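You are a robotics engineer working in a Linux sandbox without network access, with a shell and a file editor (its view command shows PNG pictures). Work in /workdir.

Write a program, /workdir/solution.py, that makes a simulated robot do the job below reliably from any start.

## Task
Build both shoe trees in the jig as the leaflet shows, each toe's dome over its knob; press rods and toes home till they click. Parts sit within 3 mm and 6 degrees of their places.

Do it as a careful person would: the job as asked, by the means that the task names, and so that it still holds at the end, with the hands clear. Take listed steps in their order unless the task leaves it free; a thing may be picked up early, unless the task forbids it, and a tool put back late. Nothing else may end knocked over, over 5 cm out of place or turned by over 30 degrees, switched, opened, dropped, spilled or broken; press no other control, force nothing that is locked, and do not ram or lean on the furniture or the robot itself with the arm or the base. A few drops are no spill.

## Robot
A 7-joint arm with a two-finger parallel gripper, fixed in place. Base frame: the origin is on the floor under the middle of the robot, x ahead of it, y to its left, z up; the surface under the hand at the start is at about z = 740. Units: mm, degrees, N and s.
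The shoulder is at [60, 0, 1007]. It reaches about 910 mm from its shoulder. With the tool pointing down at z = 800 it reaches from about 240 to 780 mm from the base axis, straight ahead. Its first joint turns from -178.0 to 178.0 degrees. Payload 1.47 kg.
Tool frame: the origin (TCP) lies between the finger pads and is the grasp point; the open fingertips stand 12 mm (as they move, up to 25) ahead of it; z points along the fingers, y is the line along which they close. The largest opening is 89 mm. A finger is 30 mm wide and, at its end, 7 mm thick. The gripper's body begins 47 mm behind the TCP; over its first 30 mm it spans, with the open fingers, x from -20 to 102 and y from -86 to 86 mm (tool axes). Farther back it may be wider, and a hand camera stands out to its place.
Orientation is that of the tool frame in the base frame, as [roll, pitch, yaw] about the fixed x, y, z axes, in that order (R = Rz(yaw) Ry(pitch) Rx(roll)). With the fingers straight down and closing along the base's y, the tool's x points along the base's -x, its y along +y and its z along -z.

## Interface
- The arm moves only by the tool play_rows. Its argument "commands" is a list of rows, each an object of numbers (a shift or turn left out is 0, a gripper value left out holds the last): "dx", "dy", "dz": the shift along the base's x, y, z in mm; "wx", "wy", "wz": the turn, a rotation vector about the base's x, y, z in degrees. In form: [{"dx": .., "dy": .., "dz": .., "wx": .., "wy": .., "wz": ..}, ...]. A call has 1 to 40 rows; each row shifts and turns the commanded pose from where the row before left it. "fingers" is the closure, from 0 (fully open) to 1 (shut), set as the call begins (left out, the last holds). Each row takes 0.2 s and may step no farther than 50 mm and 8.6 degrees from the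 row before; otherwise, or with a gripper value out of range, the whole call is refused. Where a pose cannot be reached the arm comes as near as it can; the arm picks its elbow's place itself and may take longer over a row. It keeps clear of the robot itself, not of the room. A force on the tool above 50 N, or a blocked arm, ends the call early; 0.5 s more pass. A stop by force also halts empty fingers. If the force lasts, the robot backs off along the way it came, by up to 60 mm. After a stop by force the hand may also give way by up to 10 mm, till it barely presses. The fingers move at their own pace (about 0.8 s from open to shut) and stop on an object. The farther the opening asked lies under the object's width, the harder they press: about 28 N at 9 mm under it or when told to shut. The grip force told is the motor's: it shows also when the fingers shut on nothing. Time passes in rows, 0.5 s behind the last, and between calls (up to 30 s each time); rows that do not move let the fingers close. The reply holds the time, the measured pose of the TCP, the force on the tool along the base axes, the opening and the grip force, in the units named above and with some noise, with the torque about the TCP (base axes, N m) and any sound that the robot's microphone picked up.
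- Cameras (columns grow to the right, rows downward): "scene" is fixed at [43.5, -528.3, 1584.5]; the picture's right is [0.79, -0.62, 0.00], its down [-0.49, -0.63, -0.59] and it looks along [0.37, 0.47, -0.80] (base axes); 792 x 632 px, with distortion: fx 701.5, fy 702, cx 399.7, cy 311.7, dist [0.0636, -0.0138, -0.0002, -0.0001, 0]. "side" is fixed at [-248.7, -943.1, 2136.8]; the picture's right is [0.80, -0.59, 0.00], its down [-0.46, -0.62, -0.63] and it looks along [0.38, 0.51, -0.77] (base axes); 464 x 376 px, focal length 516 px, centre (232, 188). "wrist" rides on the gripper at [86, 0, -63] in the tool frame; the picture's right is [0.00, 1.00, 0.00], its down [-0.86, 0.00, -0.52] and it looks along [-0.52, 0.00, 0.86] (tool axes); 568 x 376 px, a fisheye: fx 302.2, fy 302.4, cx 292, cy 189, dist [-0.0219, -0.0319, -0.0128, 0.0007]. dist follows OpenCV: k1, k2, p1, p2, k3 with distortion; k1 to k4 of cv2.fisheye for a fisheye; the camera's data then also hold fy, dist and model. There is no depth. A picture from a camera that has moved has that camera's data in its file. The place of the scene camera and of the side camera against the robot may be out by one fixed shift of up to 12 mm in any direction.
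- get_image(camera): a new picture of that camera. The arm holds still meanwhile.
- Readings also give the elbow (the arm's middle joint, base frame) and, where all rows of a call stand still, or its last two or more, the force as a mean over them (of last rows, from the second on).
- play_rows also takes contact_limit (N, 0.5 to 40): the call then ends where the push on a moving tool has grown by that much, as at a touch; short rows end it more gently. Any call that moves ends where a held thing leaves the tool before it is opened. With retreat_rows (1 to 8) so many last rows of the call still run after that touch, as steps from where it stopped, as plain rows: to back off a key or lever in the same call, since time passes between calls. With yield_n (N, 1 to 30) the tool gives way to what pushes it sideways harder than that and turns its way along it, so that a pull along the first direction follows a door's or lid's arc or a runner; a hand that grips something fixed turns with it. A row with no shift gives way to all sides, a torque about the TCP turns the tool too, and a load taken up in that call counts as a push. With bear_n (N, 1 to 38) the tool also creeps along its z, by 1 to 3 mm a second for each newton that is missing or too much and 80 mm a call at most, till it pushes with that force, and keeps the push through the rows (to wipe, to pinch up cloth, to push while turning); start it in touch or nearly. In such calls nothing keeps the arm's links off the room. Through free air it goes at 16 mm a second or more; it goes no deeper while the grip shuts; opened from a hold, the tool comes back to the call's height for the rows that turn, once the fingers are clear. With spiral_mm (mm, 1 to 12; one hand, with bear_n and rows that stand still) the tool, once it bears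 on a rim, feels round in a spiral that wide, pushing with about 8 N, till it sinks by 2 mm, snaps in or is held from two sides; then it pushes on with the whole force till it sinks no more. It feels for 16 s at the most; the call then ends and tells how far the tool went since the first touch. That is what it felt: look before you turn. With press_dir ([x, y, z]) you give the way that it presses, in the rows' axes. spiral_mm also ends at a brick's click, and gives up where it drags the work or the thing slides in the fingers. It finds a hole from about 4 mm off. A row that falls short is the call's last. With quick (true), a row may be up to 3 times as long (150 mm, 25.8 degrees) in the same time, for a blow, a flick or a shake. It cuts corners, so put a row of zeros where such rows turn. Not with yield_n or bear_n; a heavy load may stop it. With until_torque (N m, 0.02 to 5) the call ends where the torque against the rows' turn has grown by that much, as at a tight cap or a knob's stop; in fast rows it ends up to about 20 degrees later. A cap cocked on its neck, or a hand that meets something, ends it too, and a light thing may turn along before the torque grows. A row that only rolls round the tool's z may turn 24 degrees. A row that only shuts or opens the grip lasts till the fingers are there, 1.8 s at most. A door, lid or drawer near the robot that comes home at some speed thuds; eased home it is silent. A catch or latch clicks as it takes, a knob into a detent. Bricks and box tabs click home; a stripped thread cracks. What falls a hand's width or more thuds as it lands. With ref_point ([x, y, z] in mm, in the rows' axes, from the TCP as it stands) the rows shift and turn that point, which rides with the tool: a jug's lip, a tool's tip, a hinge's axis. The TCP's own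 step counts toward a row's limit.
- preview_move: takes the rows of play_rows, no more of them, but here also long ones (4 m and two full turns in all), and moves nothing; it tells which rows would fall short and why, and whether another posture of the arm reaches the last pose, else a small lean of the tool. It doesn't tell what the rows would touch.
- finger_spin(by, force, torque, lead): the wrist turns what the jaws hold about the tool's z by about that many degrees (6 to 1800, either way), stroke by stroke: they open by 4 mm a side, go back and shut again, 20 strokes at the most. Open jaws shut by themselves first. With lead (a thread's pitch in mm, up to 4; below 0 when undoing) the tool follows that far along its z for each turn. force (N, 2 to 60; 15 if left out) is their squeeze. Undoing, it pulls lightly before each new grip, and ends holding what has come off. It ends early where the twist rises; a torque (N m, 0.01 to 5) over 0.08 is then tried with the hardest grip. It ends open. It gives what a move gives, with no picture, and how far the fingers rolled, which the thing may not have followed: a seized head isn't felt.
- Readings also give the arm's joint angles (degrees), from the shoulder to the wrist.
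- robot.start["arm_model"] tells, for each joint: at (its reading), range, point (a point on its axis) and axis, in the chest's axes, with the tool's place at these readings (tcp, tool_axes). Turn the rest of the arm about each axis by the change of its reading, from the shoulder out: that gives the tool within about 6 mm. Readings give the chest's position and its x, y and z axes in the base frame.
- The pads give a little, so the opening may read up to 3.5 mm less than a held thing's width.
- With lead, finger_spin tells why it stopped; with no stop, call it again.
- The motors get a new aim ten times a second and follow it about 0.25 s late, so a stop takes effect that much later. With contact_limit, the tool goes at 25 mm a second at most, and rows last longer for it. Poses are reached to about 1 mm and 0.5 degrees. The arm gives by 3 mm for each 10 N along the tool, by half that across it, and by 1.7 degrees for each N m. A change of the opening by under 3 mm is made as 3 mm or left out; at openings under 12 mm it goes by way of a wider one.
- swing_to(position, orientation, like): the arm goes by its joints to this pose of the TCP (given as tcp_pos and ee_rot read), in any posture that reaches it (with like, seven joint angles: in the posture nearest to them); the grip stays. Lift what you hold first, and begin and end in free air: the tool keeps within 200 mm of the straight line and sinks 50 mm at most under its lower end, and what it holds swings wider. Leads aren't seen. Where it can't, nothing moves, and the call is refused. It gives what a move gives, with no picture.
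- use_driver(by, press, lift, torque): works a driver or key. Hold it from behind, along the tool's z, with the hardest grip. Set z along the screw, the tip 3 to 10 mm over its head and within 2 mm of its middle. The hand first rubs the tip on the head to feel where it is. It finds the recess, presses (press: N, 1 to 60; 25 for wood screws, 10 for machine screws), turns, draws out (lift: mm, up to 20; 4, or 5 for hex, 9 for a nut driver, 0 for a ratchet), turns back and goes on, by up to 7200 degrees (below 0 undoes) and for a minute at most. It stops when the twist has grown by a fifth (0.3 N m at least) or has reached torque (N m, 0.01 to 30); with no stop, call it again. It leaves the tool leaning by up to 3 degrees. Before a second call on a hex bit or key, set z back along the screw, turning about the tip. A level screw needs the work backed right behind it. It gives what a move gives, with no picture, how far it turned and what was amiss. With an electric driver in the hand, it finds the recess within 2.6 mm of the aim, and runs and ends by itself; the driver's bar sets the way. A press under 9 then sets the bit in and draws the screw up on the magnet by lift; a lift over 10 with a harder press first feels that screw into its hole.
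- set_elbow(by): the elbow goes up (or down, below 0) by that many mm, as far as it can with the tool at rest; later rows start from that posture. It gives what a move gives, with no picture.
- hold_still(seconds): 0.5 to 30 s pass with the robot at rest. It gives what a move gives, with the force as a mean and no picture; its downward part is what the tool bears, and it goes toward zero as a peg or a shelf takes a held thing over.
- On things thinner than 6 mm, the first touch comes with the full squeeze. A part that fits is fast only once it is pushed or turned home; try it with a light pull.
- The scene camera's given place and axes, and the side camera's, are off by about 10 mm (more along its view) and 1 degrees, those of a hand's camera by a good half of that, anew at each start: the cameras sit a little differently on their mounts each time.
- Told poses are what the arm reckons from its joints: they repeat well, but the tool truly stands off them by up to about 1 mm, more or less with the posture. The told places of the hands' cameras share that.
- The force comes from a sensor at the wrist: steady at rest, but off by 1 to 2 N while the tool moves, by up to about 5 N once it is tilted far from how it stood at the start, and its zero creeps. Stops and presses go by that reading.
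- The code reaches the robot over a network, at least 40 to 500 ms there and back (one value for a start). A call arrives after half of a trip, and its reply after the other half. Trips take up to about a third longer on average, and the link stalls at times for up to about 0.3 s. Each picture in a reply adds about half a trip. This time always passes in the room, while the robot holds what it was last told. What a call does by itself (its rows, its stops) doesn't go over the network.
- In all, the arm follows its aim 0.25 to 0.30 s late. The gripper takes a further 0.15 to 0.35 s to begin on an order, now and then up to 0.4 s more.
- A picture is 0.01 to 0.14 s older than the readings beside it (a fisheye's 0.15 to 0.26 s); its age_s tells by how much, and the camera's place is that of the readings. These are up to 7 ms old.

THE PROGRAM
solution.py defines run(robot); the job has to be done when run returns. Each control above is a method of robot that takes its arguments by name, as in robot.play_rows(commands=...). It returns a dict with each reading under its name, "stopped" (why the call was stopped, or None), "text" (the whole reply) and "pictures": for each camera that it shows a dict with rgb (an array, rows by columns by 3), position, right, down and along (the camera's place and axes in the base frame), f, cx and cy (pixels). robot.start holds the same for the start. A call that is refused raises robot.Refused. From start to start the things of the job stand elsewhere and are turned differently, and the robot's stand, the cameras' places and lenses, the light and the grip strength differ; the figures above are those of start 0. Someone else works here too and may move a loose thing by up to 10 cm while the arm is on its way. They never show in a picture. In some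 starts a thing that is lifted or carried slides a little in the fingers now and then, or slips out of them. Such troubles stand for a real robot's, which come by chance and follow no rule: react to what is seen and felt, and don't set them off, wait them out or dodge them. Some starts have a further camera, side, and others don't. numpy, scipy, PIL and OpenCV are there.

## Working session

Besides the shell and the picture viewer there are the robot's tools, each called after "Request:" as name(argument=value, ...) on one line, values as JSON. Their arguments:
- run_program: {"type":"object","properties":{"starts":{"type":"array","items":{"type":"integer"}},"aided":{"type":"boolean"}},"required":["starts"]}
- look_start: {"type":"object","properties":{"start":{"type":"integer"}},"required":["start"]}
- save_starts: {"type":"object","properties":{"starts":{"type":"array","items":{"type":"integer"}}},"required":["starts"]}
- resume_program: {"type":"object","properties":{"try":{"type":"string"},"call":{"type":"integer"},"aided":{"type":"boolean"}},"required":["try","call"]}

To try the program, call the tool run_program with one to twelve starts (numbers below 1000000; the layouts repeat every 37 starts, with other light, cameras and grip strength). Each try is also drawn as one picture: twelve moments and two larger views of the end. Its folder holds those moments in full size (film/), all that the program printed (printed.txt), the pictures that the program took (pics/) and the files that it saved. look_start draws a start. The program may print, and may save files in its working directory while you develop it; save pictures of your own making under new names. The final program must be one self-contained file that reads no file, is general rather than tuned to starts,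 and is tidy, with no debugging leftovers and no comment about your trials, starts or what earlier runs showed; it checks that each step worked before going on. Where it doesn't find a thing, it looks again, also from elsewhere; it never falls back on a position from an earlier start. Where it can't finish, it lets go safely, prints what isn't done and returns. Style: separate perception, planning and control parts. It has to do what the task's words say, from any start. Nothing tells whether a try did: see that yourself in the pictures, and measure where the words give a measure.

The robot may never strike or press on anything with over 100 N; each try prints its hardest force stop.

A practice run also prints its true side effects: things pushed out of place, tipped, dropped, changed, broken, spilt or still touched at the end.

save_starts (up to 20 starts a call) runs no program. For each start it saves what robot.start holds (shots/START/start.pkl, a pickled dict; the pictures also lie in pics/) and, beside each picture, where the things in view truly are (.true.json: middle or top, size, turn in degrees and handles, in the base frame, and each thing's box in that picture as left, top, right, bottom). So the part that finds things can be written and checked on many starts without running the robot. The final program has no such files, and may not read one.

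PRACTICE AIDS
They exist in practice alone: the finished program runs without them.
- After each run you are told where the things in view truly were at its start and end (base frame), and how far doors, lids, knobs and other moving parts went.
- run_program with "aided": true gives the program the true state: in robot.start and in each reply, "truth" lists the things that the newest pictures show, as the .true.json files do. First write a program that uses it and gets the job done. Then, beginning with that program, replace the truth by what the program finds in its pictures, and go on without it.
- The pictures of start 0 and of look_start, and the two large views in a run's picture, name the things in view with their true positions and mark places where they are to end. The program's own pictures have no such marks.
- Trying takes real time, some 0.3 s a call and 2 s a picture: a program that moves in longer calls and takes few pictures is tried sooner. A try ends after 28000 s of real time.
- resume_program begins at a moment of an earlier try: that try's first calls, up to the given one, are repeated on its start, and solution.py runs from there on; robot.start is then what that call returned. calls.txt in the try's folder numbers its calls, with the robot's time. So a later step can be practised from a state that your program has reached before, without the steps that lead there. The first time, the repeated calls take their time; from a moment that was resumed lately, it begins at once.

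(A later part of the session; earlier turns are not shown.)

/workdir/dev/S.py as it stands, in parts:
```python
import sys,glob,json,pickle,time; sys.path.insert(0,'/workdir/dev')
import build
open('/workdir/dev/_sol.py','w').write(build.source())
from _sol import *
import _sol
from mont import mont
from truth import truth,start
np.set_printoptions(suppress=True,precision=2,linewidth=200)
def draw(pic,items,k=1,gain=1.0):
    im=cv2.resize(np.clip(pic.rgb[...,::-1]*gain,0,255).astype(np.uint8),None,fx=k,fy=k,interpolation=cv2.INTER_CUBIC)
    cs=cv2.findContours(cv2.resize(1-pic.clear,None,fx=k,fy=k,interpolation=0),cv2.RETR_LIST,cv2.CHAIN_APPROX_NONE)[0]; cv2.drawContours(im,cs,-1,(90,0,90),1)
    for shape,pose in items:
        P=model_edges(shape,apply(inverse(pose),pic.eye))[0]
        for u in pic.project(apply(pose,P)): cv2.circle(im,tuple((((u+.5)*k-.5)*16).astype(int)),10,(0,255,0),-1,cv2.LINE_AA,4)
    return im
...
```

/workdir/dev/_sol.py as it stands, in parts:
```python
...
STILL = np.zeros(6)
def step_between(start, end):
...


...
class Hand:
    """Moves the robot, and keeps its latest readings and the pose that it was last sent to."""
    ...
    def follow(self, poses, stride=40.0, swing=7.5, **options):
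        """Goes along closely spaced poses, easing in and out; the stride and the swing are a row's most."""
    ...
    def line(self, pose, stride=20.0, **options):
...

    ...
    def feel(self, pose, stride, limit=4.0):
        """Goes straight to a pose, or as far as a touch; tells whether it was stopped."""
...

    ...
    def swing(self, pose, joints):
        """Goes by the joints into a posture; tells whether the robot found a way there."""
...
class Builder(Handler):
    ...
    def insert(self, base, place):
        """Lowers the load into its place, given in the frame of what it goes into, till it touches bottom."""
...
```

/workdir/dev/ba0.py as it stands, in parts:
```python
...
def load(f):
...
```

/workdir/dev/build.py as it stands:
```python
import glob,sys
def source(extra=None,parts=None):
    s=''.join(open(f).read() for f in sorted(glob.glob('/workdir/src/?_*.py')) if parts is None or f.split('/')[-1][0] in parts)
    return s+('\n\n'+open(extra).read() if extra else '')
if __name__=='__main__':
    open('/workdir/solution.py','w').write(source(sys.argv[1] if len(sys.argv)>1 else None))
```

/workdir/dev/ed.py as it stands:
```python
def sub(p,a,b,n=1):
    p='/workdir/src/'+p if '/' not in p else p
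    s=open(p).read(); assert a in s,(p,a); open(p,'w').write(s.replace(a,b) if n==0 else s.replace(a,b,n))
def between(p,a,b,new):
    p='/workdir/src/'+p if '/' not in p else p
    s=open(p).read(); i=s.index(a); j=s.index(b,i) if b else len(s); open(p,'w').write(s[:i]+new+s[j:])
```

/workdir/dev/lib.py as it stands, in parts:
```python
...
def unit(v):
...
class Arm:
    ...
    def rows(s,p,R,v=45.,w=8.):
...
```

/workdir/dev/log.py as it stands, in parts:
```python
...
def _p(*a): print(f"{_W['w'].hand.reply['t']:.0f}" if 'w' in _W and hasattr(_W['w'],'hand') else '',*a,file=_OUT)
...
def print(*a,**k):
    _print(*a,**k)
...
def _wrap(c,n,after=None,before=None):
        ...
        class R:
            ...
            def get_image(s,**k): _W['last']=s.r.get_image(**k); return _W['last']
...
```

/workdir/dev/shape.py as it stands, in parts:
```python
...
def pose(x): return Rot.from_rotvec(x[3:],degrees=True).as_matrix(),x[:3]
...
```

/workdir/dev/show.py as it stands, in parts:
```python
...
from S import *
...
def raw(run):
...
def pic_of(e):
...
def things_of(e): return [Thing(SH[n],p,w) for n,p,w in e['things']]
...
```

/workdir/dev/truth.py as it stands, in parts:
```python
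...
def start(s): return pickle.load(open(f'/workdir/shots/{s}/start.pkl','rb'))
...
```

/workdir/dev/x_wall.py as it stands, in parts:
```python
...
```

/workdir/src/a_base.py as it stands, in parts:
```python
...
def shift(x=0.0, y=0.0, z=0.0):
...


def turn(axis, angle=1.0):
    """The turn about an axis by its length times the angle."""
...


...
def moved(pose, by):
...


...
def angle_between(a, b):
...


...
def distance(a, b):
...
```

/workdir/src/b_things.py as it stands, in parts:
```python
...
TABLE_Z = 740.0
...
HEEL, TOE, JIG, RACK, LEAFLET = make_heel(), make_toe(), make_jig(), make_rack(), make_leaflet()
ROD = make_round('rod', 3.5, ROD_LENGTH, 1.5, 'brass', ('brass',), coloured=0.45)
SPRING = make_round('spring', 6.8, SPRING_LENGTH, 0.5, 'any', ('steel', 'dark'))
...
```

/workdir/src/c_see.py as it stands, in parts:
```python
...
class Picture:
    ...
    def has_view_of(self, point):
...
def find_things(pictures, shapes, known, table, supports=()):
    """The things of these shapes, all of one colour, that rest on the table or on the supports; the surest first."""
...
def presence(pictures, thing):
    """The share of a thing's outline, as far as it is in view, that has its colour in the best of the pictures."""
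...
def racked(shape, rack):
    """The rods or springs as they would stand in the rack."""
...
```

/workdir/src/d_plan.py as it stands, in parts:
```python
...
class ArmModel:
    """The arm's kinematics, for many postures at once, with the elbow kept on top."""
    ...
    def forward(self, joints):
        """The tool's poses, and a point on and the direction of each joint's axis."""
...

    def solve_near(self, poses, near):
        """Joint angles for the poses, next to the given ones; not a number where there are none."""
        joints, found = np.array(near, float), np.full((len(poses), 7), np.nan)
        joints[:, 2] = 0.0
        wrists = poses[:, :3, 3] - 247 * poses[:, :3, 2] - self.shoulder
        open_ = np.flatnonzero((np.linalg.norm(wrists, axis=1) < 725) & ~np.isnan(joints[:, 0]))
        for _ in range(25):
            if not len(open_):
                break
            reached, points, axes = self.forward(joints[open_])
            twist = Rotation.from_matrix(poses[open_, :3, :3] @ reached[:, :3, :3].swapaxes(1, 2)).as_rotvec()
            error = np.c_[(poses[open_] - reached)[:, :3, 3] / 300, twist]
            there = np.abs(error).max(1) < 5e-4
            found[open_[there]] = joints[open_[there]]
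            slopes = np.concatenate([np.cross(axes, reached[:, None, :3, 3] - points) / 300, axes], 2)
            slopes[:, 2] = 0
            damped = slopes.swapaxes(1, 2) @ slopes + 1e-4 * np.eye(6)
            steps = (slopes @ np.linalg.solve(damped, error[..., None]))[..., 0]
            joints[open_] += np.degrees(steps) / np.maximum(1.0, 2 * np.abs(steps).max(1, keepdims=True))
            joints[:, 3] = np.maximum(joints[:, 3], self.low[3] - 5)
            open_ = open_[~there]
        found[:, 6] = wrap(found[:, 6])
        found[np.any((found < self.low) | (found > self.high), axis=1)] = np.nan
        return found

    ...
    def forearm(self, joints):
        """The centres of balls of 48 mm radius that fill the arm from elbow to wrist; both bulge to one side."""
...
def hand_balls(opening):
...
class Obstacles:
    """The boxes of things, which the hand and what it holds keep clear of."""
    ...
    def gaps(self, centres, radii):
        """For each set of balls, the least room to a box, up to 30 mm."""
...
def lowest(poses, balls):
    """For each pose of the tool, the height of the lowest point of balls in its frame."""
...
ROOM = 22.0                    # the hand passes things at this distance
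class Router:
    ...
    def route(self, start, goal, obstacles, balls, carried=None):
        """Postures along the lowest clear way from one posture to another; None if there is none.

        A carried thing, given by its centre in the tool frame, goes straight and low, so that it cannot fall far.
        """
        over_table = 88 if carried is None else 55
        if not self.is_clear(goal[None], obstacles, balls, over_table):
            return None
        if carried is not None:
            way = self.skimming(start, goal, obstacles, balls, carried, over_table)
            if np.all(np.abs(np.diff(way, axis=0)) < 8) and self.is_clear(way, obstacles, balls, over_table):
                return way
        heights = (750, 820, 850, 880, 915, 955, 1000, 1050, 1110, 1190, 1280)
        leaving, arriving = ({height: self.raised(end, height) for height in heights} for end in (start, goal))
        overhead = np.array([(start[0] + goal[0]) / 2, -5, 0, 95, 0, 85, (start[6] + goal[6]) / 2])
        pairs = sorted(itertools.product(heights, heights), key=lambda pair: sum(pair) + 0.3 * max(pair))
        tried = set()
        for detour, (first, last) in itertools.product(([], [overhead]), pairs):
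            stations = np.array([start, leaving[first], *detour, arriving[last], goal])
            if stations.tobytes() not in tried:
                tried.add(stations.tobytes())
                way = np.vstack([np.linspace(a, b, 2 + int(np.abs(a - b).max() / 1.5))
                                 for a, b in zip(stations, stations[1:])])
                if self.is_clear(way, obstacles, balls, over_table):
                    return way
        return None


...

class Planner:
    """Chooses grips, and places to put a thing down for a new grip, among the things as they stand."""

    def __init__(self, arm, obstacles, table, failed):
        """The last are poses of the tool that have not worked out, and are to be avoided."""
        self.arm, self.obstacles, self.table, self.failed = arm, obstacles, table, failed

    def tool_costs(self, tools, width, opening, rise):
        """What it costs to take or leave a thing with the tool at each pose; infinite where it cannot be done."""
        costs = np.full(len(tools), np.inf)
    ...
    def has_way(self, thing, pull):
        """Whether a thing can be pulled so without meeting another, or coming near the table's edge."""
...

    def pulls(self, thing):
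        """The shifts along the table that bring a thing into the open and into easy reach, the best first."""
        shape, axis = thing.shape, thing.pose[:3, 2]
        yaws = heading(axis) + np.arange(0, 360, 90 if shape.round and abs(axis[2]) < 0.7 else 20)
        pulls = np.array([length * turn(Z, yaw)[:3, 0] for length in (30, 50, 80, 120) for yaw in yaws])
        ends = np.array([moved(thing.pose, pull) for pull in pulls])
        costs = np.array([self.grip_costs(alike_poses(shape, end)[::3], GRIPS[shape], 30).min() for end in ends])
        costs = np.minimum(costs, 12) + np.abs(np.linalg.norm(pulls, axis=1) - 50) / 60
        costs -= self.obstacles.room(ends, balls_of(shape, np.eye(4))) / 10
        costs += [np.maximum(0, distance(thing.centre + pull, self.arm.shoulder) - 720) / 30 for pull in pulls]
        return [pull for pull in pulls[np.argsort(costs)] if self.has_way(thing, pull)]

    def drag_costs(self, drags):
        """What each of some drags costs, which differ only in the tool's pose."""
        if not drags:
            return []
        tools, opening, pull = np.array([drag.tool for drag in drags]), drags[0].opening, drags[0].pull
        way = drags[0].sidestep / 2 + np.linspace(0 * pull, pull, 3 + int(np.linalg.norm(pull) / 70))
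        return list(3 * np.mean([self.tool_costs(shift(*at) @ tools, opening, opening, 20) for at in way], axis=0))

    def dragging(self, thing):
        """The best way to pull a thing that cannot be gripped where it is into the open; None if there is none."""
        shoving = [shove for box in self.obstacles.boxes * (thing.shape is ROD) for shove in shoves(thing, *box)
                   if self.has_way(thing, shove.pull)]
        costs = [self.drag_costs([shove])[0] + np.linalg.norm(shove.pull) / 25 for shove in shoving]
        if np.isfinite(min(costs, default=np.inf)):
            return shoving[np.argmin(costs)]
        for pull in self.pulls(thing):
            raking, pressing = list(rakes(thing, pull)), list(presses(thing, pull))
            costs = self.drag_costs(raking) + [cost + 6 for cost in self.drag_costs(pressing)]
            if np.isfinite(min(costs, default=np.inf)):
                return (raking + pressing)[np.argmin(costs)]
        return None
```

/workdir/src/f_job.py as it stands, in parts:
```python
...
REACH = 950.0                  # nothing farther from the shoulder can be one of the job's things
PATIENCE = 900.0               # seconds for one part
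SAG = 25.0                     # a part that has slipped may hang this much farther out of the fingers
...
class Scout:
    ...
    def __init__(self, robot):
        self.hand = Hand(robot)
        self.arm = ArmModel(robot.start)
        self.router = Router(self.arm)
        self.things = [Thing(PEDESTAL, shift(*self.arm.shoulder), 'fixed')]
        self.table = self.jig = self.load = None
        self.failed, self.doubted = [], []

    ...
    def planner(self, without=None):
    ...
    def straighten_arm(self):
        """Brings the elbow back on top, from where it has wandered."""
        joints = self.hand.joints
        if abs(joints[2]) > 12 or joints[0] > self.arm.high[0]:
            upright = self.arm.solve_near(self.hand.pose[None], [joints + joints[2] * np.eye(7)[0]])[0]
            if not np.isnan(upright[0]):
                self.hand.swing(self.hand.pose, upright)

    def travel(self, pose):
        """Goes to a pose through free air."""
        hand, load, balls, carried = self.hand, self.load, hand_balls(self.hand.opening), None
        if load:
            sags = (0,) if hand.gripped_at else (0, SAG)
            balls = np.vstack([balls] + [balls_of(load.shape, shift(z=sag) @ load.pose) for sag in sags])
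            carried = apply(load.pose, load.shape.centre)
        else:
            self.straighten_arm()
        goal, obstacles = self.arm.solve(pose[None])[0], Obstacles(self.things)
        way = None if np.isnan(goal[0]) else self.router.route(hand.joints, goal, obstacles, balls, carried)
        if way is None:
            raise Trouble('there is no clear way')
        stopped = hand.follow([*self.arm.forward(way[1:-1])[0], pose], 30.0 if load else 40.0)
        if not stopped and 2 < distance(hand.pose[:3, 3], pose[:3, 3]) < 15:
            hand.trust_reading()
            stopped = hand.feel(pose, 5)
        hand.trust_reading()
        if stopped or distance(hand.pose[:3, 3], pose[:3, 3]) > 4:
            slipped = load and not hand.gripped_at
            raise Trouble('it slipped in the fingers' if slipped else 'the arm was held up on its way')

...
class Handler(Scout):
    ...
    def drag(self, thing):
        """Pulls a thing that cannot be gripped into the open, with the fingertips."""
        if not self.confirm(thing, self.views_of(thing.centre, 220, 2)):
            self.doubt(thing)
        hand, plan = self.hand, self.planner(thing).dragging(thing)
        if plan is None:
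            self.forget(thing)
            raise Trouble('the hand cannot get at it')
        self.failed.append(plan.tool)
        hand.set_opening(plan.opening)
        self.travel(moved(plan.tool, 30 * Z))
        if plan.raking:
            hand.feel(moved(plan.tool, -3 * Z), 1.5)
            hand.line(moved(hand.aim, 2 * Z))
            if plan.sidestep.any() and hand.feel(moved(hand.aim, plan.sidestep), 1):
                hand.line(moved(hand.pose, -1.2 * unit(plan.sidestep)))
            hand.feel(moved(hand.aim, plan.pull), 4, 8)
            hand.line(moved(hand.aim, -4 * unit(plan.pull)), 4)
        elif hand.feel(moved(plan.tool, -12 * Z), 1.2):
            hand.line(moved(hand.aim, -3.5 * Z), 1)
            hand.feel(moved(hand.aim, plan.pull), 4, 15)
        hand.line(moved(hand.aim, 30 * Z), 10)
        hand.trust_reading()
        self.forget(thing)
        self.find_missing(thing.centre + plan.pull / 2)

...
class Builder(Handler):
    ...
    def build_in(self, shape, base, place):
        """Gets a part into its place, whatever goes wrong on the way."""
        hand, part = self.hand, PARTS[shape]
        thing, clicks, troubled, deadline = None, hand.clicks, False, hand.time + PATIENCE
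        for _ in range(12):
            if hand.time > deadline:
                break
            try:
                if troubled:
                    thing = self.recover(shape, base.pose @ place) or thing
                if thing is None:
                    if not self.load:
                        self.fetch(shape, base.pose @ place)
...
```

```bash
cd /workdir && sed -n '400,516p' src/c_see.py
```

```text
    for picture in pictures:
        by_table = cv2.dilate(picture.mask('table').astype(np.uint8), np.ones((5, 5), np.uint8)) > 0
        paper = cv2.morphologyEx(picture.mask('grey').astype(np.uint8), cv2.MORPH_OPEN, np.ones((3, 3), np.uint8))
        for patch in blobs(paper & picture.clear, 1200):
            spots.append(picture.on_level(np.argwhere((patch > 0) & by_table)[:, ::-1], TABLE_Z))
    if not spots:
        return None
    spots = np.unique((np.vstack(spots) / 3).round(), axis=0) * 3
    best = 25, None
    for yaw in np.arange(-40, 40):
        local = apply(inverse(jig @ turn(Z, yaw)), spots)
        for y in np.arange(-330, -70, 3):
            cells = np.unique((local[np.abs(local[:, 1] - y) < 3, 0] / 6).round()) * 6
            cells = cells[np.abs(cells - np.median(cells)) < 0.75 * LEAFLET_WIDTH] if len(cells) else cells
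            if len(cells) > best[0]:
                foot = shift((cells[1] + cells[-2]) / 2, y, LEAFLET_FOOT)
                best = len(cells), jig @ turn(Z, yaw) @ foot @ turn(X, LEAFLET_LEAN)
    return None if best[1] is None else refine_leaflet(pictures, best[1])


def refine_leaflet(pictures, pose):
    return refine(pictures, LEAFLET, pose, (30, 30, 0.3, 0.1, 0.1, 30), (8, 6, 3, 2))[0]


def overlap(thing, other):
    """Whether either thing has its middle inside the other."""
    return any(np.all((low <= point) & (point <= high))
               for a, b in ((thing, other), (other, thing))
               for point in [apply(inverse(a.pose), b.centre)] for low, high in a.shape.boxes)


def patches_of(picture, shapes, solids, outline, level):
    """The patches within an outline that have the shapes' colour and about their size, and are none of the solids."""
    colours = picture.mask(*shapes[0].colours) & (picture.clear > 0) & ~picture.covered(solids, 2)
    for patch in blobs(colours, 12):
        middle = np.argwhere(patch)[:, ::-1].mean(0)
        spot = picture.on_level(middle, level + 15)
        area = patch.sum() * (distance(spot, picture.eye) / picture.lens.focal[0]) ** 2
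        slant = angle_between(spot - picture.eye, -Z)
        of_size = any(0.3 * shape.coloured < area / shape.area < 3.5 for shape in shapes)
        if of_size and slant < 62 and inside_by(outline, spot) > -25:
            yield slant, picture, patch


def explain(pictures, picture, patch, shapes, known, level):
    """The thing, on a level or propped up from it, that best accounts for a patch; and how well, from 0 to 1."""
    def judged(shape, rest, pose, views, reaches, propped=False):
        spreads = (30, 30, 15, 15, 15, 30) if propped else shape.freedom(pose)
        pose, fit = refine(views, shape, pose, spreads, reaches, known * (len(views) > 1))
        outline = picture.covered(Thing(shape, pose).solids) & (picture.clear > 0)
        shared = np.sum(outline & (patch > 0))
        expected = max(1, shared, outline.sum() * (shape.coloured if rest == 'upright' else 1))
        likeness = (shared / expected * shared / patch.sum()) ** 0.35
        if distance(picture.eye, pose[:3, 3]) > 260:
            odds = 1.0 if rest == 'upright' else shape.toppled
        else:
            odds = 0.7 + 0.3 * coiling(picture, pose) if shape is SPRING and rest != 'upright' else 1.0
        return fit.support * likeness * odds - 0.08 * propped, shape, rest, pose

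    def score_of(trial):
        return trial[0]

    trials = [judged(shape, rest, pose, [picture], (8, 4, 2)) for shape in shapes for rest in shape.rests
              for pose in guesses(picture, patch, shape, rest, level, 8 if shape is HEEL and rest == 'upright' else 2)]
    best = sorted(trials, key=score_of)[-4:]
    views = [view for view in pictures if view is picture or view.has_view_of(best[-1][3][:3, 3])]
    trials = [judged(*trial[1:], views, (4, 2)) for trial in best]
    if len(views) > 1 and max(map(score_of, trials)) < 0.8:
        trials += [judged(*trial[1:], views, (20, 12, 8, 4, 2), propped=True)
                   for trial in best[-2:] if trial[1] not in (FERRULE, RACK)]
    score, shape, _, pose = max(trials, key=score_of)
    return Thing(shape, pose, level=level), score


def find_things(pictures, shapes, known, table, supports=()):
    """The things of these shapes, all of one colour, that rest on the table or on the supports; the surest first."""
    found = []
    for support in (None, *supports):
        outline, level = table, TABLE_Z
        if support:
            outline, level = cv2.convexHull(np.float32(support.solids[0][:, :2])), support.solids[0][:, 2].max()
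        solids = [solid for thing in known for solid in thing.screens[thing is support:]]
        patches = [patch for picture in pictures for patch in patches_of(picture, shapes, solids, outline, level)]
        for _, picture, patch in sorted(patches, key=lambda entry: entry[0]):
            taken = picture.covered([solid for thing, score in found if score > 0.7 for solid in thing.solids], 2)
            if np.sum(patch & ~taken) > 0.35 * patch.sum():
                found.append(explain(pictures, picture, patch & ~taken, shapes, known, level))
    chosen = []
    for thing, score in sorted(found, key=lambda entry: -entry[1]):
        if score > 0.55 and not any(overlap(thing, other) for other in known + chosen):
            chosen.append(thing)
    return chosen


def presence(pictures, thing):
    """The share of a thing's outline, as far as it is in view, that has its colour in the best of the pictures."""
    shares = []
    for picture in pictures:
        outline = picture.covered(thing.solids) & (picture.clear > 0)
        if picture.has_view_of(thing.centre) and outline.any():
            shares.append(picture.mask(*thing.shape.colours)[outline].mean())
    return float(np.mean(shares)) if shares else 0.0


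def racked(shape, rack):
    """The rods or springs as they would stand in the rack."""
    y, z = (-RACK_ROW, 5 + ROD_LENGTH / 2) if shape is ROD else (RACK_ROW, RACK_HEIGHT + SPRING_LENGTH / 2)
    return [Thing(shape, rack @ shift(x, y, z), 'racked') for x in RACK_PLACES]


def find_rack(pictures, known, table):
    """The rack, turned so that its rods are in the right row; or None."""
    for rack in find_things(pictures, [RACK], known, table):
        rack.pose = max((rack.pose, rack.pose @ turn(Z, 180)),
                        key=lambda pose: sum(presence(pictures, rod) for rod in racked(ROD, pose)))
        return rack
    return None
```

```bash
cd /workdir && ls -la runs/*/log.pkl | awk '{print $5,$9}' | tail -30; ls runs/*/log.pkl | wc -l; ls shots | wc -l; ls shots/72; du -sh /workdir; sed -n 8,32p src/b_things.py
```

```text
28721278 runs/039_start234/log.pkl
31509318 runs/039_start235/log.pkl
27694430 runs/039_start236/log.pkl
29257588 runs/039_start237/log.pkl
29574452 runs/039_start238/log.pkl
31068287 runs/039_start239/log.pkl
28959219 runs/039_start240/log.pkl
28376369 runs/039_start241/log.pkl
28062682 runs/039_start242/log.pkl
36037827 runs/039_start243/log.pkl
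8125320 runs/040_start221/log.pkl
31632397 runs/041_start244/log.pkl
28475590 runs/041_start245/log.pkl
26993918 runs/041_start246/log.pkl
39964627 runs/041_start247/log.pkl
32864102 runs/041_start248/log.pkl
30158229 runs/041_start250/log.pkl
34601252 runs/041_start251/log.pkl
27071038 runs/041_start253/log.pkl
30948684 runs/041_start254/log.pkl
28365454 runs/041_start255/log.pkl
27969769 runs/042_start224/log.pkl
35178011 runs/042_start249/log.pkl
36642133 runs/042_start256/log.pkl
28594370 runs/042_start257/log.pkl
31060845 runs/042_start258/log.pkl
29446755 runs/042_start259/log.pkl
33147328 runs/042_start260/log.pkl
31616851 runs/042_start261/log.pkl
30341409 runs/042_start263/log.pkl
121
58
pics
start.pkl
3.5G	/workdir
HOLE_X = 14.0                  # the two holes of a heel or toe lie this far to either side
SOCKET_X = 75.0                # likewise the two sockets of the jig
ROD_LENGTH, SPRING_LENGTH, FERRULE_LENGTH = 109.0, 45.0, 12.0
HEEL_HEIGHT = 70.0
RACK_HEIGHT, PEG_HEIGHT = 28.0, 10.0
RACK_PLACES = (-60.0, -20.0, 20.0, 60.0)
RACK_ROW = 24.0
PLATE_HEIGHT, RIM_HEIGHT = 15.0, 49.2
LEAFLET_WIDTH, LEAFLET_HEIGHT, LEAFLET_LEAN = 424.0, 305.0, 30.5
LEAFLET_FOOT = 3.5             # its lower edge is this high over the table
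LEAFLET_MARGIN = 16.0          # up to here from its foot there are no pictures on it


def d_section(half_width, flat, dome, z, widest=0.29, count=40):
    """A D-shaped outline at height z, flat towards -y and domed towards +y."""
    t = np.arange(count) * 2 * np.pi / count
    power = np.where(np.sin(t) >= 0, 0.84, 0.41)
    x = np.sign(np.cos(t)) * np.abs(np.cos(t)) ** power
    y = widest + ((np.sin(t) >= 0) - widest) * np.abs(np.sin(t)) ** power
    return np.c_[half_width * x, flat + (dome - flat) * y, np.full(count, z)]


def circle(radius, z, count=20):
    t = np.arange(count) * 2 * np.pi / count
    return np.c_[radius * np.cos(t), radius * np.sin(t), np.full(count, z)]
```

```bash
cd /workdir && cat > /tmp/t4.py <<'EOF'
import sys; sys.path.insert(0,'/workdir/dev')
from show import *
from collections import defaultdict
res=defaultdict(list)
for run in sorted(glob.glob('/workdir/runs/04[12]*/log.pkl'))[:14]:
    L=pickle.load(open(run,'rb'))
    for e in L[11:]:
        K=things_of(e); R=[t for t in K if t.shape is RACK]
        if not R or e['tool'] is None: continue
        p=pic_of(e)
        if not p.has_view_of(R[0].centre) or distance(p.eye,R[0].centre)<150: continue
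        n=(sum(t.shape is ROD and t.where=='racked' for t in K),sum(t.shape is SPRING and t.where=='racked' for t in K))
        sc=[sum(presence([p],t) for s in (ROD,SPRING) for t in racked(s,pose)) for pose in (R[0].pose,R[0].pose@turn(Z,180))]
        res[n].append(sc[0]-sc[1])
for n in sorted(res): v=np.array(res[n]); print(n,len(v),'right',(v>0).mean().round(2),np.percentile(v,[0,10,50]))
EOF
python3 /tmp/t4.py
```

```text
(0, 0) 177 right 0.59 [-1.41 -0.21  0.05]
(0, 1) 42 right 0.9 [-0.42  0.01  0.77]
(0, 2) 46 right 0.87 [-0.55 -0.06  1.01]
(0, 3) 51 right 0.92 [-1.59  0.41  1.56]
(0, 4) 49 right 1.0 [0.2  1.24 2.74]
(1, 4) 47 right 1.0 [1.23 2.05 3.79]
(2, 4) 51 right 1.0 [0.63 1.88 4.32]
(3, 4) 64 right 1.0 [1.17 2.29 4.31]
(4, 4) 36 right 1.0 [0.77 1.48 3.19]
```

```bash
cd /workdir && cat > /tmp/x1.py <<'EOF'
def run(robot):
    h=Hand(robot); print(robot.start['tcp_pos'],robot.start['ee_rot'],robot.start['ft_force'])
    def truth():
        tr=robot.get_image(camera='scene')['truth']; tr=tr['things'] if isinstance(tr,dict) else tr
        tr2=robot.get_image(camera='wrist')['truth']; tr2=tr2['things'] if isinstance(tr2,dict) else tr2
        return [(t['centre']) for t in tr+tr2 if 'brass' in t['name'] and t['centre'][2]<760][:1]
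    h.rows([STILL]*3); print('touch',h.pose[:3,3],h.force,truth())
    d=unit(np.array([0.73,0.68,0]))
    for depth in (2,1.5):
        h.line(moved(h.aim,-depth*Z),1); h.rows([STILL]*3); print('pressed',h.pose[:3,3],h.force)
        for k in range(4):
            h.line(moved(h.aim,1.5*d),2); h.rows([STILL]*3); print('  ',h.pose[:3,3],h.force,truth())
EOF
cat dev/log.py dev/x_wall.py /tmp/x1.py > /tmp/extra.py; python3 dev/build.py /tmp/extra.py
```

```text
(no output)
```

Request:
resume_program(try="042_start262", call=292, aided=true)

```text
start 262: the program ran to its end; ended at 634 s after 39 calls; force stops 0; side effects: st rod0 is still touched; picture: runs/046_start262/film.png
truly, at the start (base frame, mm): heel block middle [129.0, 588.0, 775.0], turned -106.0 degrees; coil spring middle [560.0, 214.0, 790.0], turned 122.0 degrees; spring ferrule middle [282.0, 348.0, 746.0], turned 128.0 degrees; coil spring middle [582.0, 180.0, 790.0], turned 122.0 degrees; spring ferrule middle [451.0, 198.0, 746.0], turned -9.0 degrees; heel block middle [51.0, 510.0, 775.0], turned -1.0 degrees; coil spring middle [603.0, 146.0, 790.0], turned 122.0 degrees; spring ferrule middle [405.0, 142.0, 746.0], turned -68.0 degrees; coil spring middle [624.0, 112.0, 790.0], turned 122.0 degrees; spring ferrule middle [741.0, 376.0, 746.0], turned 157.0 degrees; brass rod middle [601.0, 239.0, 799.0], turned 122.0 degrees; brass rod middle [622.0, 205.0, 799.0], turned 122.0 degrees; toe block middle [329.0, 244.0, 755.0], turned -170.0 degrees; brass rod middle [644.0, 172.0, 799.0], turned 122.0 degrees; brass rod middle [665.0, 138.0, 799.0], turned 122.0 degrees; toe block middle [229.0, 425.0, 755.0], turned -43.0 degrees
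truly, at the end (base frame, mm): heel block middle [365.0, 400.0, 791.0], turned -44.0 degrees; coil spring middle [560.0, 214.0, 790.0], turned 122.0 degrees; spring ferrule middle [282.0, 348.0, 746.0], turned 128.0 degrees; coil spring middle [582.0, 180.0, 790.0], turned 122.0 degrees; spring ferrule middle [451.0, 198.0, 746.0], turned -9.0 degrees; heel block middle [471.0, 294.0, 791.0], turned -47.0 degrees; coil spring middle [603.0, 146.0, 790.0], turned 122.0 degrees; spring ferrule middle [405.0, 142.0, 746.0], turned -68.0 degrees; coil spring middle [624.0, 112.0, 790.0], turned 122.0 degrees; spring ferrule middle [741.0, 376.0, 746.0], turned 157.0 degrees; brass rod middle [495.0, 224.0, 743.0], turned -47.0 degrees; brass rod middle [487.0, 290.0, 855.0], turned -61.0 degrees; toe block middle [324.0, 238.0, 755.0], turned -160.0 degrees; brass rod middle [468.0, 311.0, 855.0], turned -1.0 degrees; brass rod middle [381.0, 397.0, 855.0], turned -18.0 degrees; toe block middle [229.0, 425.0, 755.0], turned -43.0 degrees
[523.9, 240.4, 771.1] [180.0, 0.3, 13.0] [0.5, -0.1, 0.0]
touch [524.  240.4 771.3] [ 0.4 -0.2 -0.2] [[495.0, 224.0, 743.0]]
pressed [524.2 240.4 771. ] [-1.2 -1.1  4.2]
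   [524.6 240.5 770.8] [-2.2 -2.4  4.9] [[495.0, 224.0, 743.0]]
   [525.8 241.3 771. ] [-2.  -3.1  5.4] [[495.0, 224.0, 743.0]]
   [526.4 241.8 770.9] [-2.1 -3.4  5.7] [[495.0, 224.0, 743.0]]
   [527.4 243.4 770.8] [-2.3 -3.7  6.2] [[495.0, 224.0, 743.0]]
pressed [527.4 243.4 770.8] [-2.5 -3.3  7.4]
   [528.1 243.6 770.7] [-3.7 -4.5  8.2] [[495.0, 224.0, 743.0]]
   [529.3 244.8 770.8] [-3.1 -4.3  8.2] [[495.0, 224.0, 743.0]]
   [530.2 245.5 770.7] [-3.4 -4.7  8.2] [[495.0, 224.0, 743.0]]
   [531.6 246.7 770.6] [-3.3 -4.5  7.9] [[495.0, 224.0, 743.0]]
```

```bash
cd /workdir && for f in $(grep -l " drag " runs/*/trace.txt); do echo "== $f"; grep -E " drag [a-z]+ \[|feel<drag" $f | cut -c1-110 | head -12; done 2>/dev/null | grep -v "^== runs/04[2356]" | head -130
```

```text
== runs/017_start1/trace.txt
705 drag toe [771.5 370.3 752.7]
== runs/018_start1/trace.txt
42 drag toe [771.8 370.6 752.2]
72 drag heel [576.  276.7 774.4]
90    feel<drag [551.8 277.  833.5] F [-0.2  0.   0.1] w 0.0 stopped in row 20: TOUCH 
== runs/018_start22/trace.txt
50 drag toe [166.4 773.3 753.8]
80 drag heel [178.9 519.3 774.5]
101    feel<drag [197.2 503.3 834.4] F [-0.2  0.   0.5] w 0.0 stopped in row 19: TOUCH 
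== runs/019_start1/trace.txt
42 drag toe [771.9 370.1 751.8]
59    feel<drag [776.4 373.1 806.5] F [2.5 0.  1.7] w 0.0 stopped in row 19: TOUCH 
== runs/019_start22/trace.txt
50 drag toe [166.7 773.  753.8]
68    feel<drag [166.1 779.9 808. ] F [0.3 0.7 0.9] w 0.0 stopped in row 18: TOUCH 
== runs/020_start45/trace.txt
362 drag rod [ 425.3 -183.3  743.5]
373    feel<drag [ 425.9 -181.4  770.9] F [-0.3  0.1  0.9] w 0.0 stopped in row 19: TOUCH 
== runs/022_start43/trace.txt
126 drag heel [513.2 103.9 765.3]
142    feel<drag [498.9  98.8 818.2] F [-0.1 -0.4  0.2] w 0.0 stopped in row 13: TOUCH  
154 drag heel [569.3  91.7 765.1]
172    feel<drag [572.1  76.7 817. ] F [-0.1 -0.2  0.3] w 0.0 stopped in row 15: TOUCH  
183 drag heel [530.9 144.3 764.7]
199    feel<drag [522.9 157.6 822.3] F [-0.7  0.1  0.5] w 0.0 stopped in row 11: TOUCH  
210 drag heel [555.4  98.4 765. ]
230    feel<drag [552.9  83.5 819. ] F [-0.2  0.   0.1] w 0.0 stopped in row 16: TOUCH  
241 drag heel [565.8 146.8 765. ]
260    feel<drag [568.9 161.6 823.3] F [-0.1  0.2  1.1] w 0.0 stopped in row 18: TOUCH  
271 drag heel [556.1  93.  764.8]
288    feel<drag [554.2  78.5 820.8] F [ 0.1 -0.3  0.9] w 0.0 stopped in row 15: TOUCH  
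== runs/022_start52/trace.txt
334 drag rod [258.2 368.9 743.5]
351    feel<drag [258.6 371.  770.8] F [0.  0.4 0.3] w 0.0 stopped in row 20: TOUCH  
== runs/022_start53/trace.txt
299 drag rod [611.5 334.2 743.5]
327    feel<drag [610.1 335.1 775.1] F [ 0.5 -0.8  1.9] w 0.0 stopped in row 20: TOUCH  
344 drag rod [612.3 337.9 743.4]
365    feel<drag [613.  336.3 771.5] F [ 0.2 -1.   1.1] w 0.0 stopped in row 20: TOUCH  
378 drag rod [617.2 345.  743.5]
399    feel<drag [618.6 343.2 771.7] F [ 0.3 -0.7  0.2] w 0.0 stopped in row 21: TOUCH  
414 drag rod [619.1 351.3 743.4]
436    feel<drag [620.5 349.2 771.4] F [ 0.1 -0.9  0.7] w 0.0 stopped in row 20: TOUCH  
450 drag rod [620.7 353.1 743.5]
468    feel<drag [622.8 351.3 771.6] F [-0.3 -0.8  1. ] w 0.0 stopped in row 19: TOUCH  
481 drag rod [620.5 353.1 743.5]
503    feel<drag [622.  352.1 771.7] F [ 0.4 -1.1  1. ] w 0.0 stopped in row 20: TOUCH  
== runs/022_start54/trace.txt
351 drag rod [570.6 419.  743.5]
377    feel<drag [569.2 421.3 770. ] F [-0.5 -0.2  0.9] w 0.0 stopped in row 21: TOUCH  
412 drag rod [570.4 420.  743.2]
433    feel<drag [572.5 421.2 770.1] F [ 0.  -0.4  0.5] w 0.0 stopped in row 21: TOUCH  
452 drag rod [563.4 402.3 743.5]
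473    feel<drag [567.3 404.  770.4] F [ 0.1 -0.3  0.7] w 0.0 stopped in row 21: TOUCH  
494 drag rod [571.  394.6 743.5]
516    feel<drag [571.9 396.4 770.2] F [-0.4 -0.7  0. ] w 0.0 stopped in row 21: TOUCH  
537 drag rod [568.4 384.  743.5]
560    feel<drag [567.1 385.8 770.4] F [-0.2 -0.5 -0.2] w 0.0 stopped in row 21: TOUCH  
593 drag rod [568.1 380.4 743.2]
614    feel<drag [567.5 381.7 770.3] F [-0.6 -0.4  0. ] w 0.0 stopped in row 21: TOUCH  
== runs/023_start56/trace.txt
673 drag spring [204.  649.4 746.8]
762 drag spring [208.2 643.4 746.8]
904 drag spring [206.  647.1 746.8]
1057 drag spring [207.3 642.8 746.8]
1099 drag spring [210.4 640.2 746.8]
1187 drag spring [203.9 649.6 746.8]
1320 drag spring [209.3 642.8 746.8]
1362 drag spring [208.1 642.5 746.8]
1404 drag spring [204.9 646.  746.8]
1445 drag spring [206.6 645.3 746.8]
1487 drag spring [204.3 649.3 746.8]
== runs/023_start57/trace.txt
156 drag heel [536.4 517.4 765.6]
180    feel<drag [544.4 533.2 827.6] F [ 0.4 -0.1  1. ] w 0.0 stopped in row 25: TOUCH  
209 drag heel [499.5 475.5 765.3]
236    feel<drag [489.6 486.5 817.5] F [0.  0.  0.6] w 0.0 stopped in row 18: TOUCH  
264 drag heel [531.6 439.9 764.8]
291    feel<drag [538.9 426.6 818.2] F [0.4 0.1 0.6] w 0.0 stopped in row 24: TOUCH  
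316 drag heel [510.9 484.2 764.6]
343    feel<drag [504.7 498.  817.9] F [ 0.2 -0.2  0.7] w 0.0 stopped in row 20: TOUCH  
370 drag heel [538.8 430.4 765.3]
397    feel<drag [549.9 421.1 820.8] F [ 0.2 -0.1  1.2] w 0.0 stopped in row 24: TOUCH  
421 drag heel [498.7 461.1 764.7]
448    feel<drag [509.8 451.2 820.7] F [ 0.5 -0.3  1.7] w 0.0 stopped in row 23: TOUCH  
== runs/023_start58/trace.txt
1022 drag ferrule [255.7 342.1 747.7]
1048    feel<drag [254.2 307.2 764.2] F [-1.4  0.   1.2] w 0.0 stopped in row 20: TOUCH  
1078 drag ferrule [255.4 390.4 747.6]
1097    feel<drag [260.2 390.6 779.1] F [-1.3  0.2  1.4] w 0.0 stopped in row 24: TOUCH  
1120 drag ferrule [216.2 393.  747.8]
1143    feel<drag [215.2 358.5 764.1] F [-1.4  0.3  1.2] w 0.0 stopped in row 20: TOUCH  
1170 drag ferrule [217.3 442.3 747.7]
1191    feel<drag [222.5 442.3 779. ] F [-1.7  0.1  1.4] w 0.0 stopped in row 24: TOUCH  
1215 drag ferrule [188.1 446.1 747.7]
1232    feel<drag [188.2 463.9 768.3] F [-1.3 -0.5  0.7] w 0.0 stopped in row 19: TOUCH  
1257 drag ferrule [187.2 392.1 747.8]
1279    feel<drag [182.1 392.8 779.1] F [-1.4  0.1  1.3] w 0.0 stopped in row 24: TOUCH  
== runs/024_start62/trace.txt
329 drag rod [ 655.5 -423.9  743.5]
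493 drag rod [ 658.8 -437.4  778.1]
== runs/024_start63/trace.txt
774 drag ferrule [420.7 731.1 746. ]
787    feel<drag [415.  732.5 781.7] F [ 0.3  1.  -0.3] w 0.0 stopped in row 22: TOUCH  
== runs/025_start30/trace.txt
54 drag heel [729.1  68.5 774.5]
86    feel<drag [726.9  48.2 834.3] F [-0.2 -0.3  1. ] w 0.0 stopped in row 24: TOUCH  
115 drag toe [685.5 372.7 753.6]
148    feel<drag [698.6 376.8 805.2] F [0.1 0.3 0.8] w 0.0 stopped in row 24: TOUCH  
184 drag ferrule [ 641.7 -153.8  745.8]
219    feel<drag [ 640.1 -156.6  776.2] F [ 0.1 -0.3  0. ] w 0.0 stopped in row 25: TOUCH  
250 drag toe [689.9 512.7 754.2]
286    feel<drag [697.3 515.1 809.5] F [-0.2 -0.1  0.4] w 0.0 stopped in row 26: TOUCH  
329 drag heel [476.9 232.3 774.5]
366    feel<drag [485.3 213.8 834.1] F [ 0.1 -0.2 -0.1] w 0.0 stopped in row 24: TOUCH  
== runs/025_start31/trace.txt
48 drag heel [ 268.  -172.1  774.7]
90    feel<drag [ 247.6 -164.6  838. ] F [0.1 0.6 0.4] w 0.0 stopped in row 22: TOUCH  
123 drag toe [475.9 102.9 754.2]
154    feel<drag [472.2  94.4 806.5] F [ 0.7 -0.1  0.6] w 0.0 stopped in row 19: TOUCH  
178 drag ferrule [ 291.5 -508.3  745.9]
207    feel<drag [ 289.  -511.3  776.4] F [ 0.3 -0.4  0.2] w 0.0 stopped in row 22: TOUCH  
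237 drag toe [530.8 347.  754.8]
272    feel<drag [536.3 341.6 806.5] F [ 0.4 -0.1  0.3] w 0.0 stopped in row 22: TOUCH  
300 drag heel [331.1 -60.1 774.8]
335    feel<drag [335.6 -85.8 837.9] F [0.1 0.2 0.4] w 0.0 stopped in row 23: TOUCH  
== runs/028_start74/trace.txt
337 drag rod [ 409.3 -212.8  742.5]
434 drag rod [ 408.8 -212.5  744.5]
```

```bash
cd /workdir && cat > /tmp/e1.py <<'EOF'
import sys; sys.path.insert(0,'/workdir/dev')
from ed import *
sub('c_see.py','''    """The rack, turned so that its rods are in the right row; or None."""
    for rack in find_things(pictures, [RACK], known, table):
        rack.pose = max((rack.pose, rack.pose @ turn(Z, 180)),
                        key=lambda pose: sum(presence(pictures, rod) for rod in racked(ROD, pose)))
''','''    """The rack, turned so that its rods and springs are in the right rows; or None."""
    def filling(pose):
        return sum(presence(pictures, thing) for thing in racked(ROD, pose) + racked(SPRING, pose))

    for rack in find_things(pictures, [RACK], known, table):
        rack.pose = max((rack.pose, rack.pose @ turn(Z, 180)), key=filling)
''')
sub('d_plan.py','''    def solve_near(self, poses, near):''','''    def slopes(self, joints):
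        """The tool's poses, and how it shifts (in units of 300 mm) and turns with each joint."""
        poses, points, axes = self.forward(joints)
        return poses, np.concatenate([np.cross(axes, poses[:, None, :3, 3] - points) / 300, axes], 2)

    def wander(self, way):
        """How the third joint takes the elbow aside in each step of a way; the robot moves its joints the least."""
        idle, steps = np.linalg.svd(self.slopes(way[1:])[1])[0][..., 6], np.diff(way, axis=0)
        return steps[:, 2] - idle[:, 2] * (idle * steps).sum(1)

    def solve_near(self, poses, near):''')
sub('d_plan.py','''            reached, points, axes = self.forward(joints[open_])
''','''            reached, slopes = self.slopes(joints[open_])
''')
sub('d_plan.py','''            slopes = np.concatenate([np.cross(axes, reached[:, None, :3, 3] - points) / 300, axes], 2)
            slopes[:, 2] = 0''','''            slopes[:, 2] = 0''')
sub('d_plan.py','''                    return way
        return None


def tool_down''','''                    return way
        return None

    def legs(self, way, aside, obstacles, balls):
        """The tool's poses along a way, split in open places before the elbow, so far aside now, wanders too far."""
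        poses, breaks = self.arm.forward(way[1:])[0], []
        room = np.minimum(obstacles.room(poses, balls), lowest(poses, balls) - TABLE_Z)
        for k, change in enumerate(self.arm.wander(way)[:-1]):
            aside += change
            if abs(aside) > 16 and room[k] > ROOM - 4:
                breaks.append(k + 1)
                aside = 0
        return np.split(poses, breaks)


def tool_down''')
sub('f_job.py','abs(joints[2]) > 12 or','abs(joints[2]) > 10 or')
sub('f_job.py','''        stopped = hand.follow([*self.arm.forward(way[1:-1])[0], pose], 30.0 if load else 40.0)
''','''        stride, (*legs, last) = 30.0 if load else 40.0, self.router.legs(way, hand.joints[2], obstacles, balls)
        stopped = (any(hand.follow(leg, stride) or self.straighten_arm() for leg in legs)
                   or hand.follow([*last[:-1], pose], stride))
''')
sub('f_job.py','''        """Brings the elbow back on top, from where it has wandered."""''','''        """Brings the elbow back on top, from where it has wandered; tells why it stopped, if it did."""''')
sub('f_job.py','''                self.hand.swing(self.hand.pose, upright)
''','''                self.hand.swing(self.hand.pose, upright)
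        return self.hand.reply['stopped']
''')
# drags
between('d_plan.py','    def pulls(self, thing):','        shape, axis = thing','''    def pulls(self, thing, vain):
        """The shifts along the table that bring a thing into the open and into easy reach, the best first."""
''')
sub('d_plan.py','''        return [pull for pull in pulls[np.argsort(costs)] if self.has_way(thing, pull)]
''','''        costs += [10 * repeats(pull, vain) for pull in pulls]
        return [pull for pull in pulls[np.argsort(costs)] if self.has_way(thing, pull)]
''')
sub('d_plan.py','''        way = drags[0].sidestep / 2 + np.linspace(0 * pull, pull, 3 + int(np.linalg.norm(pull) / 70))
        return list(3 * np.mean([self.tool_costs(shift(*at) @ tools, opening, opening, 20) for at in way], axis=0))
''','''        length = np.linalg.norm(pull)
        stations, steps = (drags[0].sidestep / 2 + np.linspace(0 * pull, pull, 3 + int(length / spacing))
                           for spacing in (70, 5))
        costs = 3 * np.mean([self.tool_costs(shift(*at) @ tools, opening, opening, 20) for at in stations], axis=0)
        for k in np.flatnonzero(np.isfinite(costs)):
            if self.obstacles.room(np.array([moved(tools[k], at) for at in steps]), hand_balls(opening)).min() < 1.5:
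                costs[k] = np.inf
        return list(costs)
''')
sub('d_plan.py','''    def dragging(self, thing):
        """The best way to pull a thing that cannot be gripped where it is into the open; None if there is none."""
''','''    def dragging(self, thing, vain):
        """The best way to pull a thing into the open, after pulls that were in vain; None if there is none."""
''')
sub('d_plan.py','''                   if self.has_way(thing, shove.pull)]''','''                   if self.has_way(thing, shove.pull) and repeats(shove.pull, vain) < 2]''')
sub('d_plan.py','for pull in self.pulls(thing):','for pull in self.pulls(thing, vain):')
sub('d_plan.py','''class Planner:
''','''def repeats(pull, earlier):
    """How many of the earlier pulls went the same way."""
    return sum(angle_between(pull, other) < 30 for other in earlier)


class Planner:
''')
sub('f_job.py','self.failed, self.doubted = [], []','self.failed, self.doubted, self.dragged = [], [], []')
sub('f_job.py','''        hand, plan = self.hand, self.planner(thing).dragging(thing)
''','''        vain = [pull for spot, pull in self.dragged if distance(spot, thing.centre) < 5]
        hand, plan = self.hand, self.planner(thing).dragging(thing, vain)
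''')
sub('f_job.py','''        self.failed.append(plan.tool)
''','''        self.failed.append(plan.tool)
        self.dragged.append((thing.centre, plan.pull))
''')
sub('f_job.py','''        elif hand.feel(moved(plan.tool, -12 * Z), 1.2):''','''        elif hand.feel(moved(plan.tool, -12 * Z), 1.2) and hand.pose[2, 3] < plan.tool[2, 3] + 4:''')
sub('f_job.py','PATIENCE = 900.0 ','PATIENCE = 1500.0')
sub('f_job.py','for _ in range(12):','for _ in range(16):')
EOF
python3 /tmp/e1.py; grep -n "PATIENCE =" src/f_job.py; awk 'length>120' src/*.py; grep -n "def angle_between" -A4 src/a_base.py; cat dev/t_wall.py | head -40
```

```text
27:PATIENCE = 1500.0              # seconds for one part
82:def angle_between(a, b):
83-    return np.degrees(np.arccos(np.clip(unit(a) @ unit(b), -1, 1)))
84-
85-
86-def heading(vector):
import sys; sys.path.insert(0,'/workdir/dev')
from show import *
st=pickle.load(open(sorted(glob.glob('/workdir/shots/*/start.pkl'))[0],'rb')); arm=ArmModel(st)
L=raw('runs/028_start74'); e=L[53]; T=things_of(e); rod=[t for t in T if t.shape is ROD and t.where=='loose'][0]
rod.pose=ROD.settled(rod.pose); heel=[t for t in T if t.shape is HEEL][1]; goal=heel.pose@shift(14,0,29)
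P=Planner(arm,Obstacles([t for t in T if t is not rod]),e['table'],[])
for d in (0,-5,-10,-20,-30):
    th=Thing(ROD,moved(rod.pose,d*rod.pose[:3,2]*np.sign(-rod.pose[0,2]))); t0=time.time()
    tr=P.transfer(th,35,goal,37.5); t1=time.time(); dr=P.dragging(th)
    print(d,th.centre,'room',P.obstacles.room(th.pose[None],balls_of(ROD,np.eye(4))),tr and (round(tr.cost,1),tr.final,tr.tool[:3,3],tr.tool[:3,2]),dr and (dr.pull,dr.raking,dr.tool[:3,3],dr.tool[:3,2],dr.tool[:3,0]),round(t1-t0,1),round(time.time()-t1,1))
```

```bash
cd /workdir && python3 - <<'EOF'
import sys; sys.path.insert(0,'/workdir/dev')
from ed import *
sub('d_plan.py','''            if self.obstacles.room(np.array([moved(tools[k], at) for at in steps]), hand_balls(opening)).min() < 1.5:
''','''            room = self.obstacles.room(np.array([moved(tools[k], at) for at in steps]), hand_balls(opening))
            if room.min() < min(room[0] - 0.3, 3):
''')
EOF
grep -n "def drag_costs" -A32 src/d_plan.py; grep -n "def travel" -A26 src/f_job.py; grep -n "drag" runs/040_start221/trace.txt | cut -c1-120
```

```text
593:    def drag_costs(self, drags):
594-        """What each of some drags costs, which differ only in the tool's pose."""
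595-        if not drags:
596-            return []
597-        tools, opening, pull = np.array([drag.tool for drag in drags]), drags[0].opening, drags[0].pull
598-        length = np.linalg.norm(pull)
599-        stations, steps = (drags[0].sidestep / 2 + np.linspace(0 * pull, pull, 3 + int(length / spacing))
600-                           for spacing in (70, 5))
601-        costs = 3 * np.mean([self.tool_costs(shift(*at) @ tools, opening, opening, 20) for at in stations], axis=0)
602-        for k in np.flatnonzero(np.isfinite(costs)):
603-            room = self.obstacles.room(np.array([moved(tools[k], at) for at in steps]), hand_balls(opening))
604-            if room.min() < min(room[0] - 0.3, 3):
605-                costs[k] = np.inf
606-        return list(costs)
607-
608-    def dragging(self, thing, vain):
609-        """The best way to pull a thing into the open, after pulls that were in vain; None if there is none."""
610-        shoving = [shove for box in self.obstacles.boxes * (thing.shape is ROD) for shove in shoves(thing, *box)
611-                   if self.has_way(thing, shove.pull) and repeats(shove.pull, vain) < 2]
612-        costs = [self.drag_costs([shove])[0] + np.linalg.norm(shove.pull) / 25 for shove in shoving]
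613-        if np.isfinite(min(costs, default=np.inf)):
614-            return shoving[np.argmin(costs)]
615-        for pull in self.pulls(thing, vain):
616-            raking, pressing = list(rakes(thing, pull)), list(presses(thing, pull))
617-            costs = self.drag_costs(raking) + [cost + 6 for cost in self.drag_costs(pressing)]
618-            if np.isfinite(min(costs, default=np.inf)):
619-                return (raking + pressing)[np.argmin(costs)]
620-        return None
76:    def travel(self, pose):
77-        """Goes to a pose through free air."""
78-        hand, load, balls, carried = self.hand, self.load, hand_balls(self.hand.opening), None
79-        if load:
80-            sags = (0,) if hand.gripped_at else (0, SAG)
81-            balls = np.vstack([balls] + [balls_of(load.shape, shift(z=sag) @ load.pose) for sag in sags])
82-            carried = apply(load.pose, load.shape.centre)
83-        else:
84-            self.straighten_arm()
85-        goal, obstacles = self.arm.solve(pose[None])[0], Obstacles(self.things)
86-        way = None if np.isnan(goal[0]) else self.router.route(hand.joints, goal, obstacles, balls, carried)
87-        if way is None:
88-            raise Trouble('there is no clear way')
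89-        stride, (*legs, last) = 30.0 if load else 40.0, self.router.legs(way, hand.joints[2], obstacles, balls)
90-        stopped = (any(hand.follow(leg, stride) or self.straighten_arm() for leg in legs)
91-                   or hand.follow([*last[:-1], pose], stride))
92-        if not stopped and 2 < distance(hand.pose[:3, 3], pose[:3, 3]) < 15:
93-            hand.trust_reading()
94-            stopped = hand.feel(pose, 5)
95-        hand.trust_reading()
96-        if stopped or distance(hand.pose[:3, 3], pose[:3, 3]) > 4:
97-            slipped = load and not hand.gripped_at
98-            raise Trouble('it slipped in the fingers' if slipped else 'the arm was held up on its way')
99-
100-    def views(self, poses, count=None):
101-        """Pictures from so many of the poses as can be reached with room to spare."""
102-        pictures = []
8:532 drag rod [572.  496.6 743.5]
9:542   #6 confirm<drag rod [ 1.5  1.5  0.1 -0.  -0.   0.   0. ] 0.95 85
11:546    set_opening<drag [573.1 491.1 871.2] F [0.1 0.1 0. ] w 0.0   
17:613 drag rod [797.1 253.9 743.5]
18:623   #13 confirm<drag rod [-0.3  0.4  0.2  0.   0.   0.  -0.9] 0.94 175
20:627    set_opening<drag [787.6 206.2 861.5] F [0.  0.5 0. ] w 0.0   
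21:636    feel<drag [820.7 241.6 768.8] F [0.7 0.1 0.9] w 0.0 stopped in row 23: TOUCH  
```

```bash
cd /workdir && grep -c "def wander\|def legs\|def repeats" src/d_plan.py; cat > /tmp/t5.py <<'EOF'
import sys; sys.path.insert(0,'/workdir/dev')
from show import *
st=pickle.load(open('/workdir/shots/72/start.pkl','rb')); arm=ArmModel(st)
L=raw('runs/040_start221')
for i in (6,13):
    e=L[i]; T=things_of(e); rod=[t for t in T if t.shape is ROD and t.where=='loose'][0]
    P=Planner(arm,Obstacles([t for t in T if t is not rod]),e['table'],[]); vain=[]
    for k in range(3):
        t0=time.time(); dr=P.dragging(rod,vain); print(i,rod.centre,dr and (dr.pull,dr.raking,dr.sidestep,dr.tool[:3,3]),round(time.time()-t0,1))
        if dr: vain.append(dr.pull)
EOF
python3 /tmp/t5.py; cat >> dev/log.py <<'EOF'
def _trav(r,w,pose):
    j=w.hand.joints; room=Obstacles(w.things).gaps(w.arm.forearm(j),48.0)[0]
    if abs(j[2])>22 or room<15: _p('   elbow aside',round(j[2]),'j2',round(j[1]),'room',round(room),'load',bool(w.load))
_wrap(Scout,'travel',_trav)
def _sw(h,pose,joints): _W['sw']=(h.joints[2],h.pose)
_wrap(Hand,'swing',lambda r,h,*a:_W['w'].load and _p('   loaded swing from',round(_W['sw'][0]),r,step_between(_W['sw'][1],h.pose)[:3],h.reply['stopped'] or ''),_sw)
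EOF
python3 dev/build.py dev/log.py
```

```text
3
6 [572.02 496.57 743.5 ] (array([ 231.03, -249.23,   -0.34]), True, array([11.01, 10.19,  0.  ]), array([502.76, 536.69, 765.88])) 2.4
6 [572.02 496.57 743.5 ] (array([ 231.03, -249.23,   -0.34]), True, array([11.01, 10.19,  0.  ]), array([502.76, 536.69, 765.88])) 2.4
6 [572.02 496.57 743.5 ] (array([-35.51,  35.2 ,   0.  ]), False, array([0., 0., 0.]), array([531.2 , 517.99, 770.5 ])) 3.5
13 [797.14 253.94 743.5 ] (array([-41.14, -38.  ,   0.  ]), True, array([0., 0., 0.]), array([820.34, 241.33, 768.78])) 1.3
13 [797.14 253.94 743.5 ] (array([-41.14, -38.  ,   0.  ]), True, array([0., 0., 0.]), array([820.34, 241.33, 768.78])) 1.2
13 [797.14 253.94 743.5 ] (array([ 33.93, -36.73,   0.  ]), False, array([0., 0., 0.]), array([792.04, 257.36, 774.28])) 1.7
```

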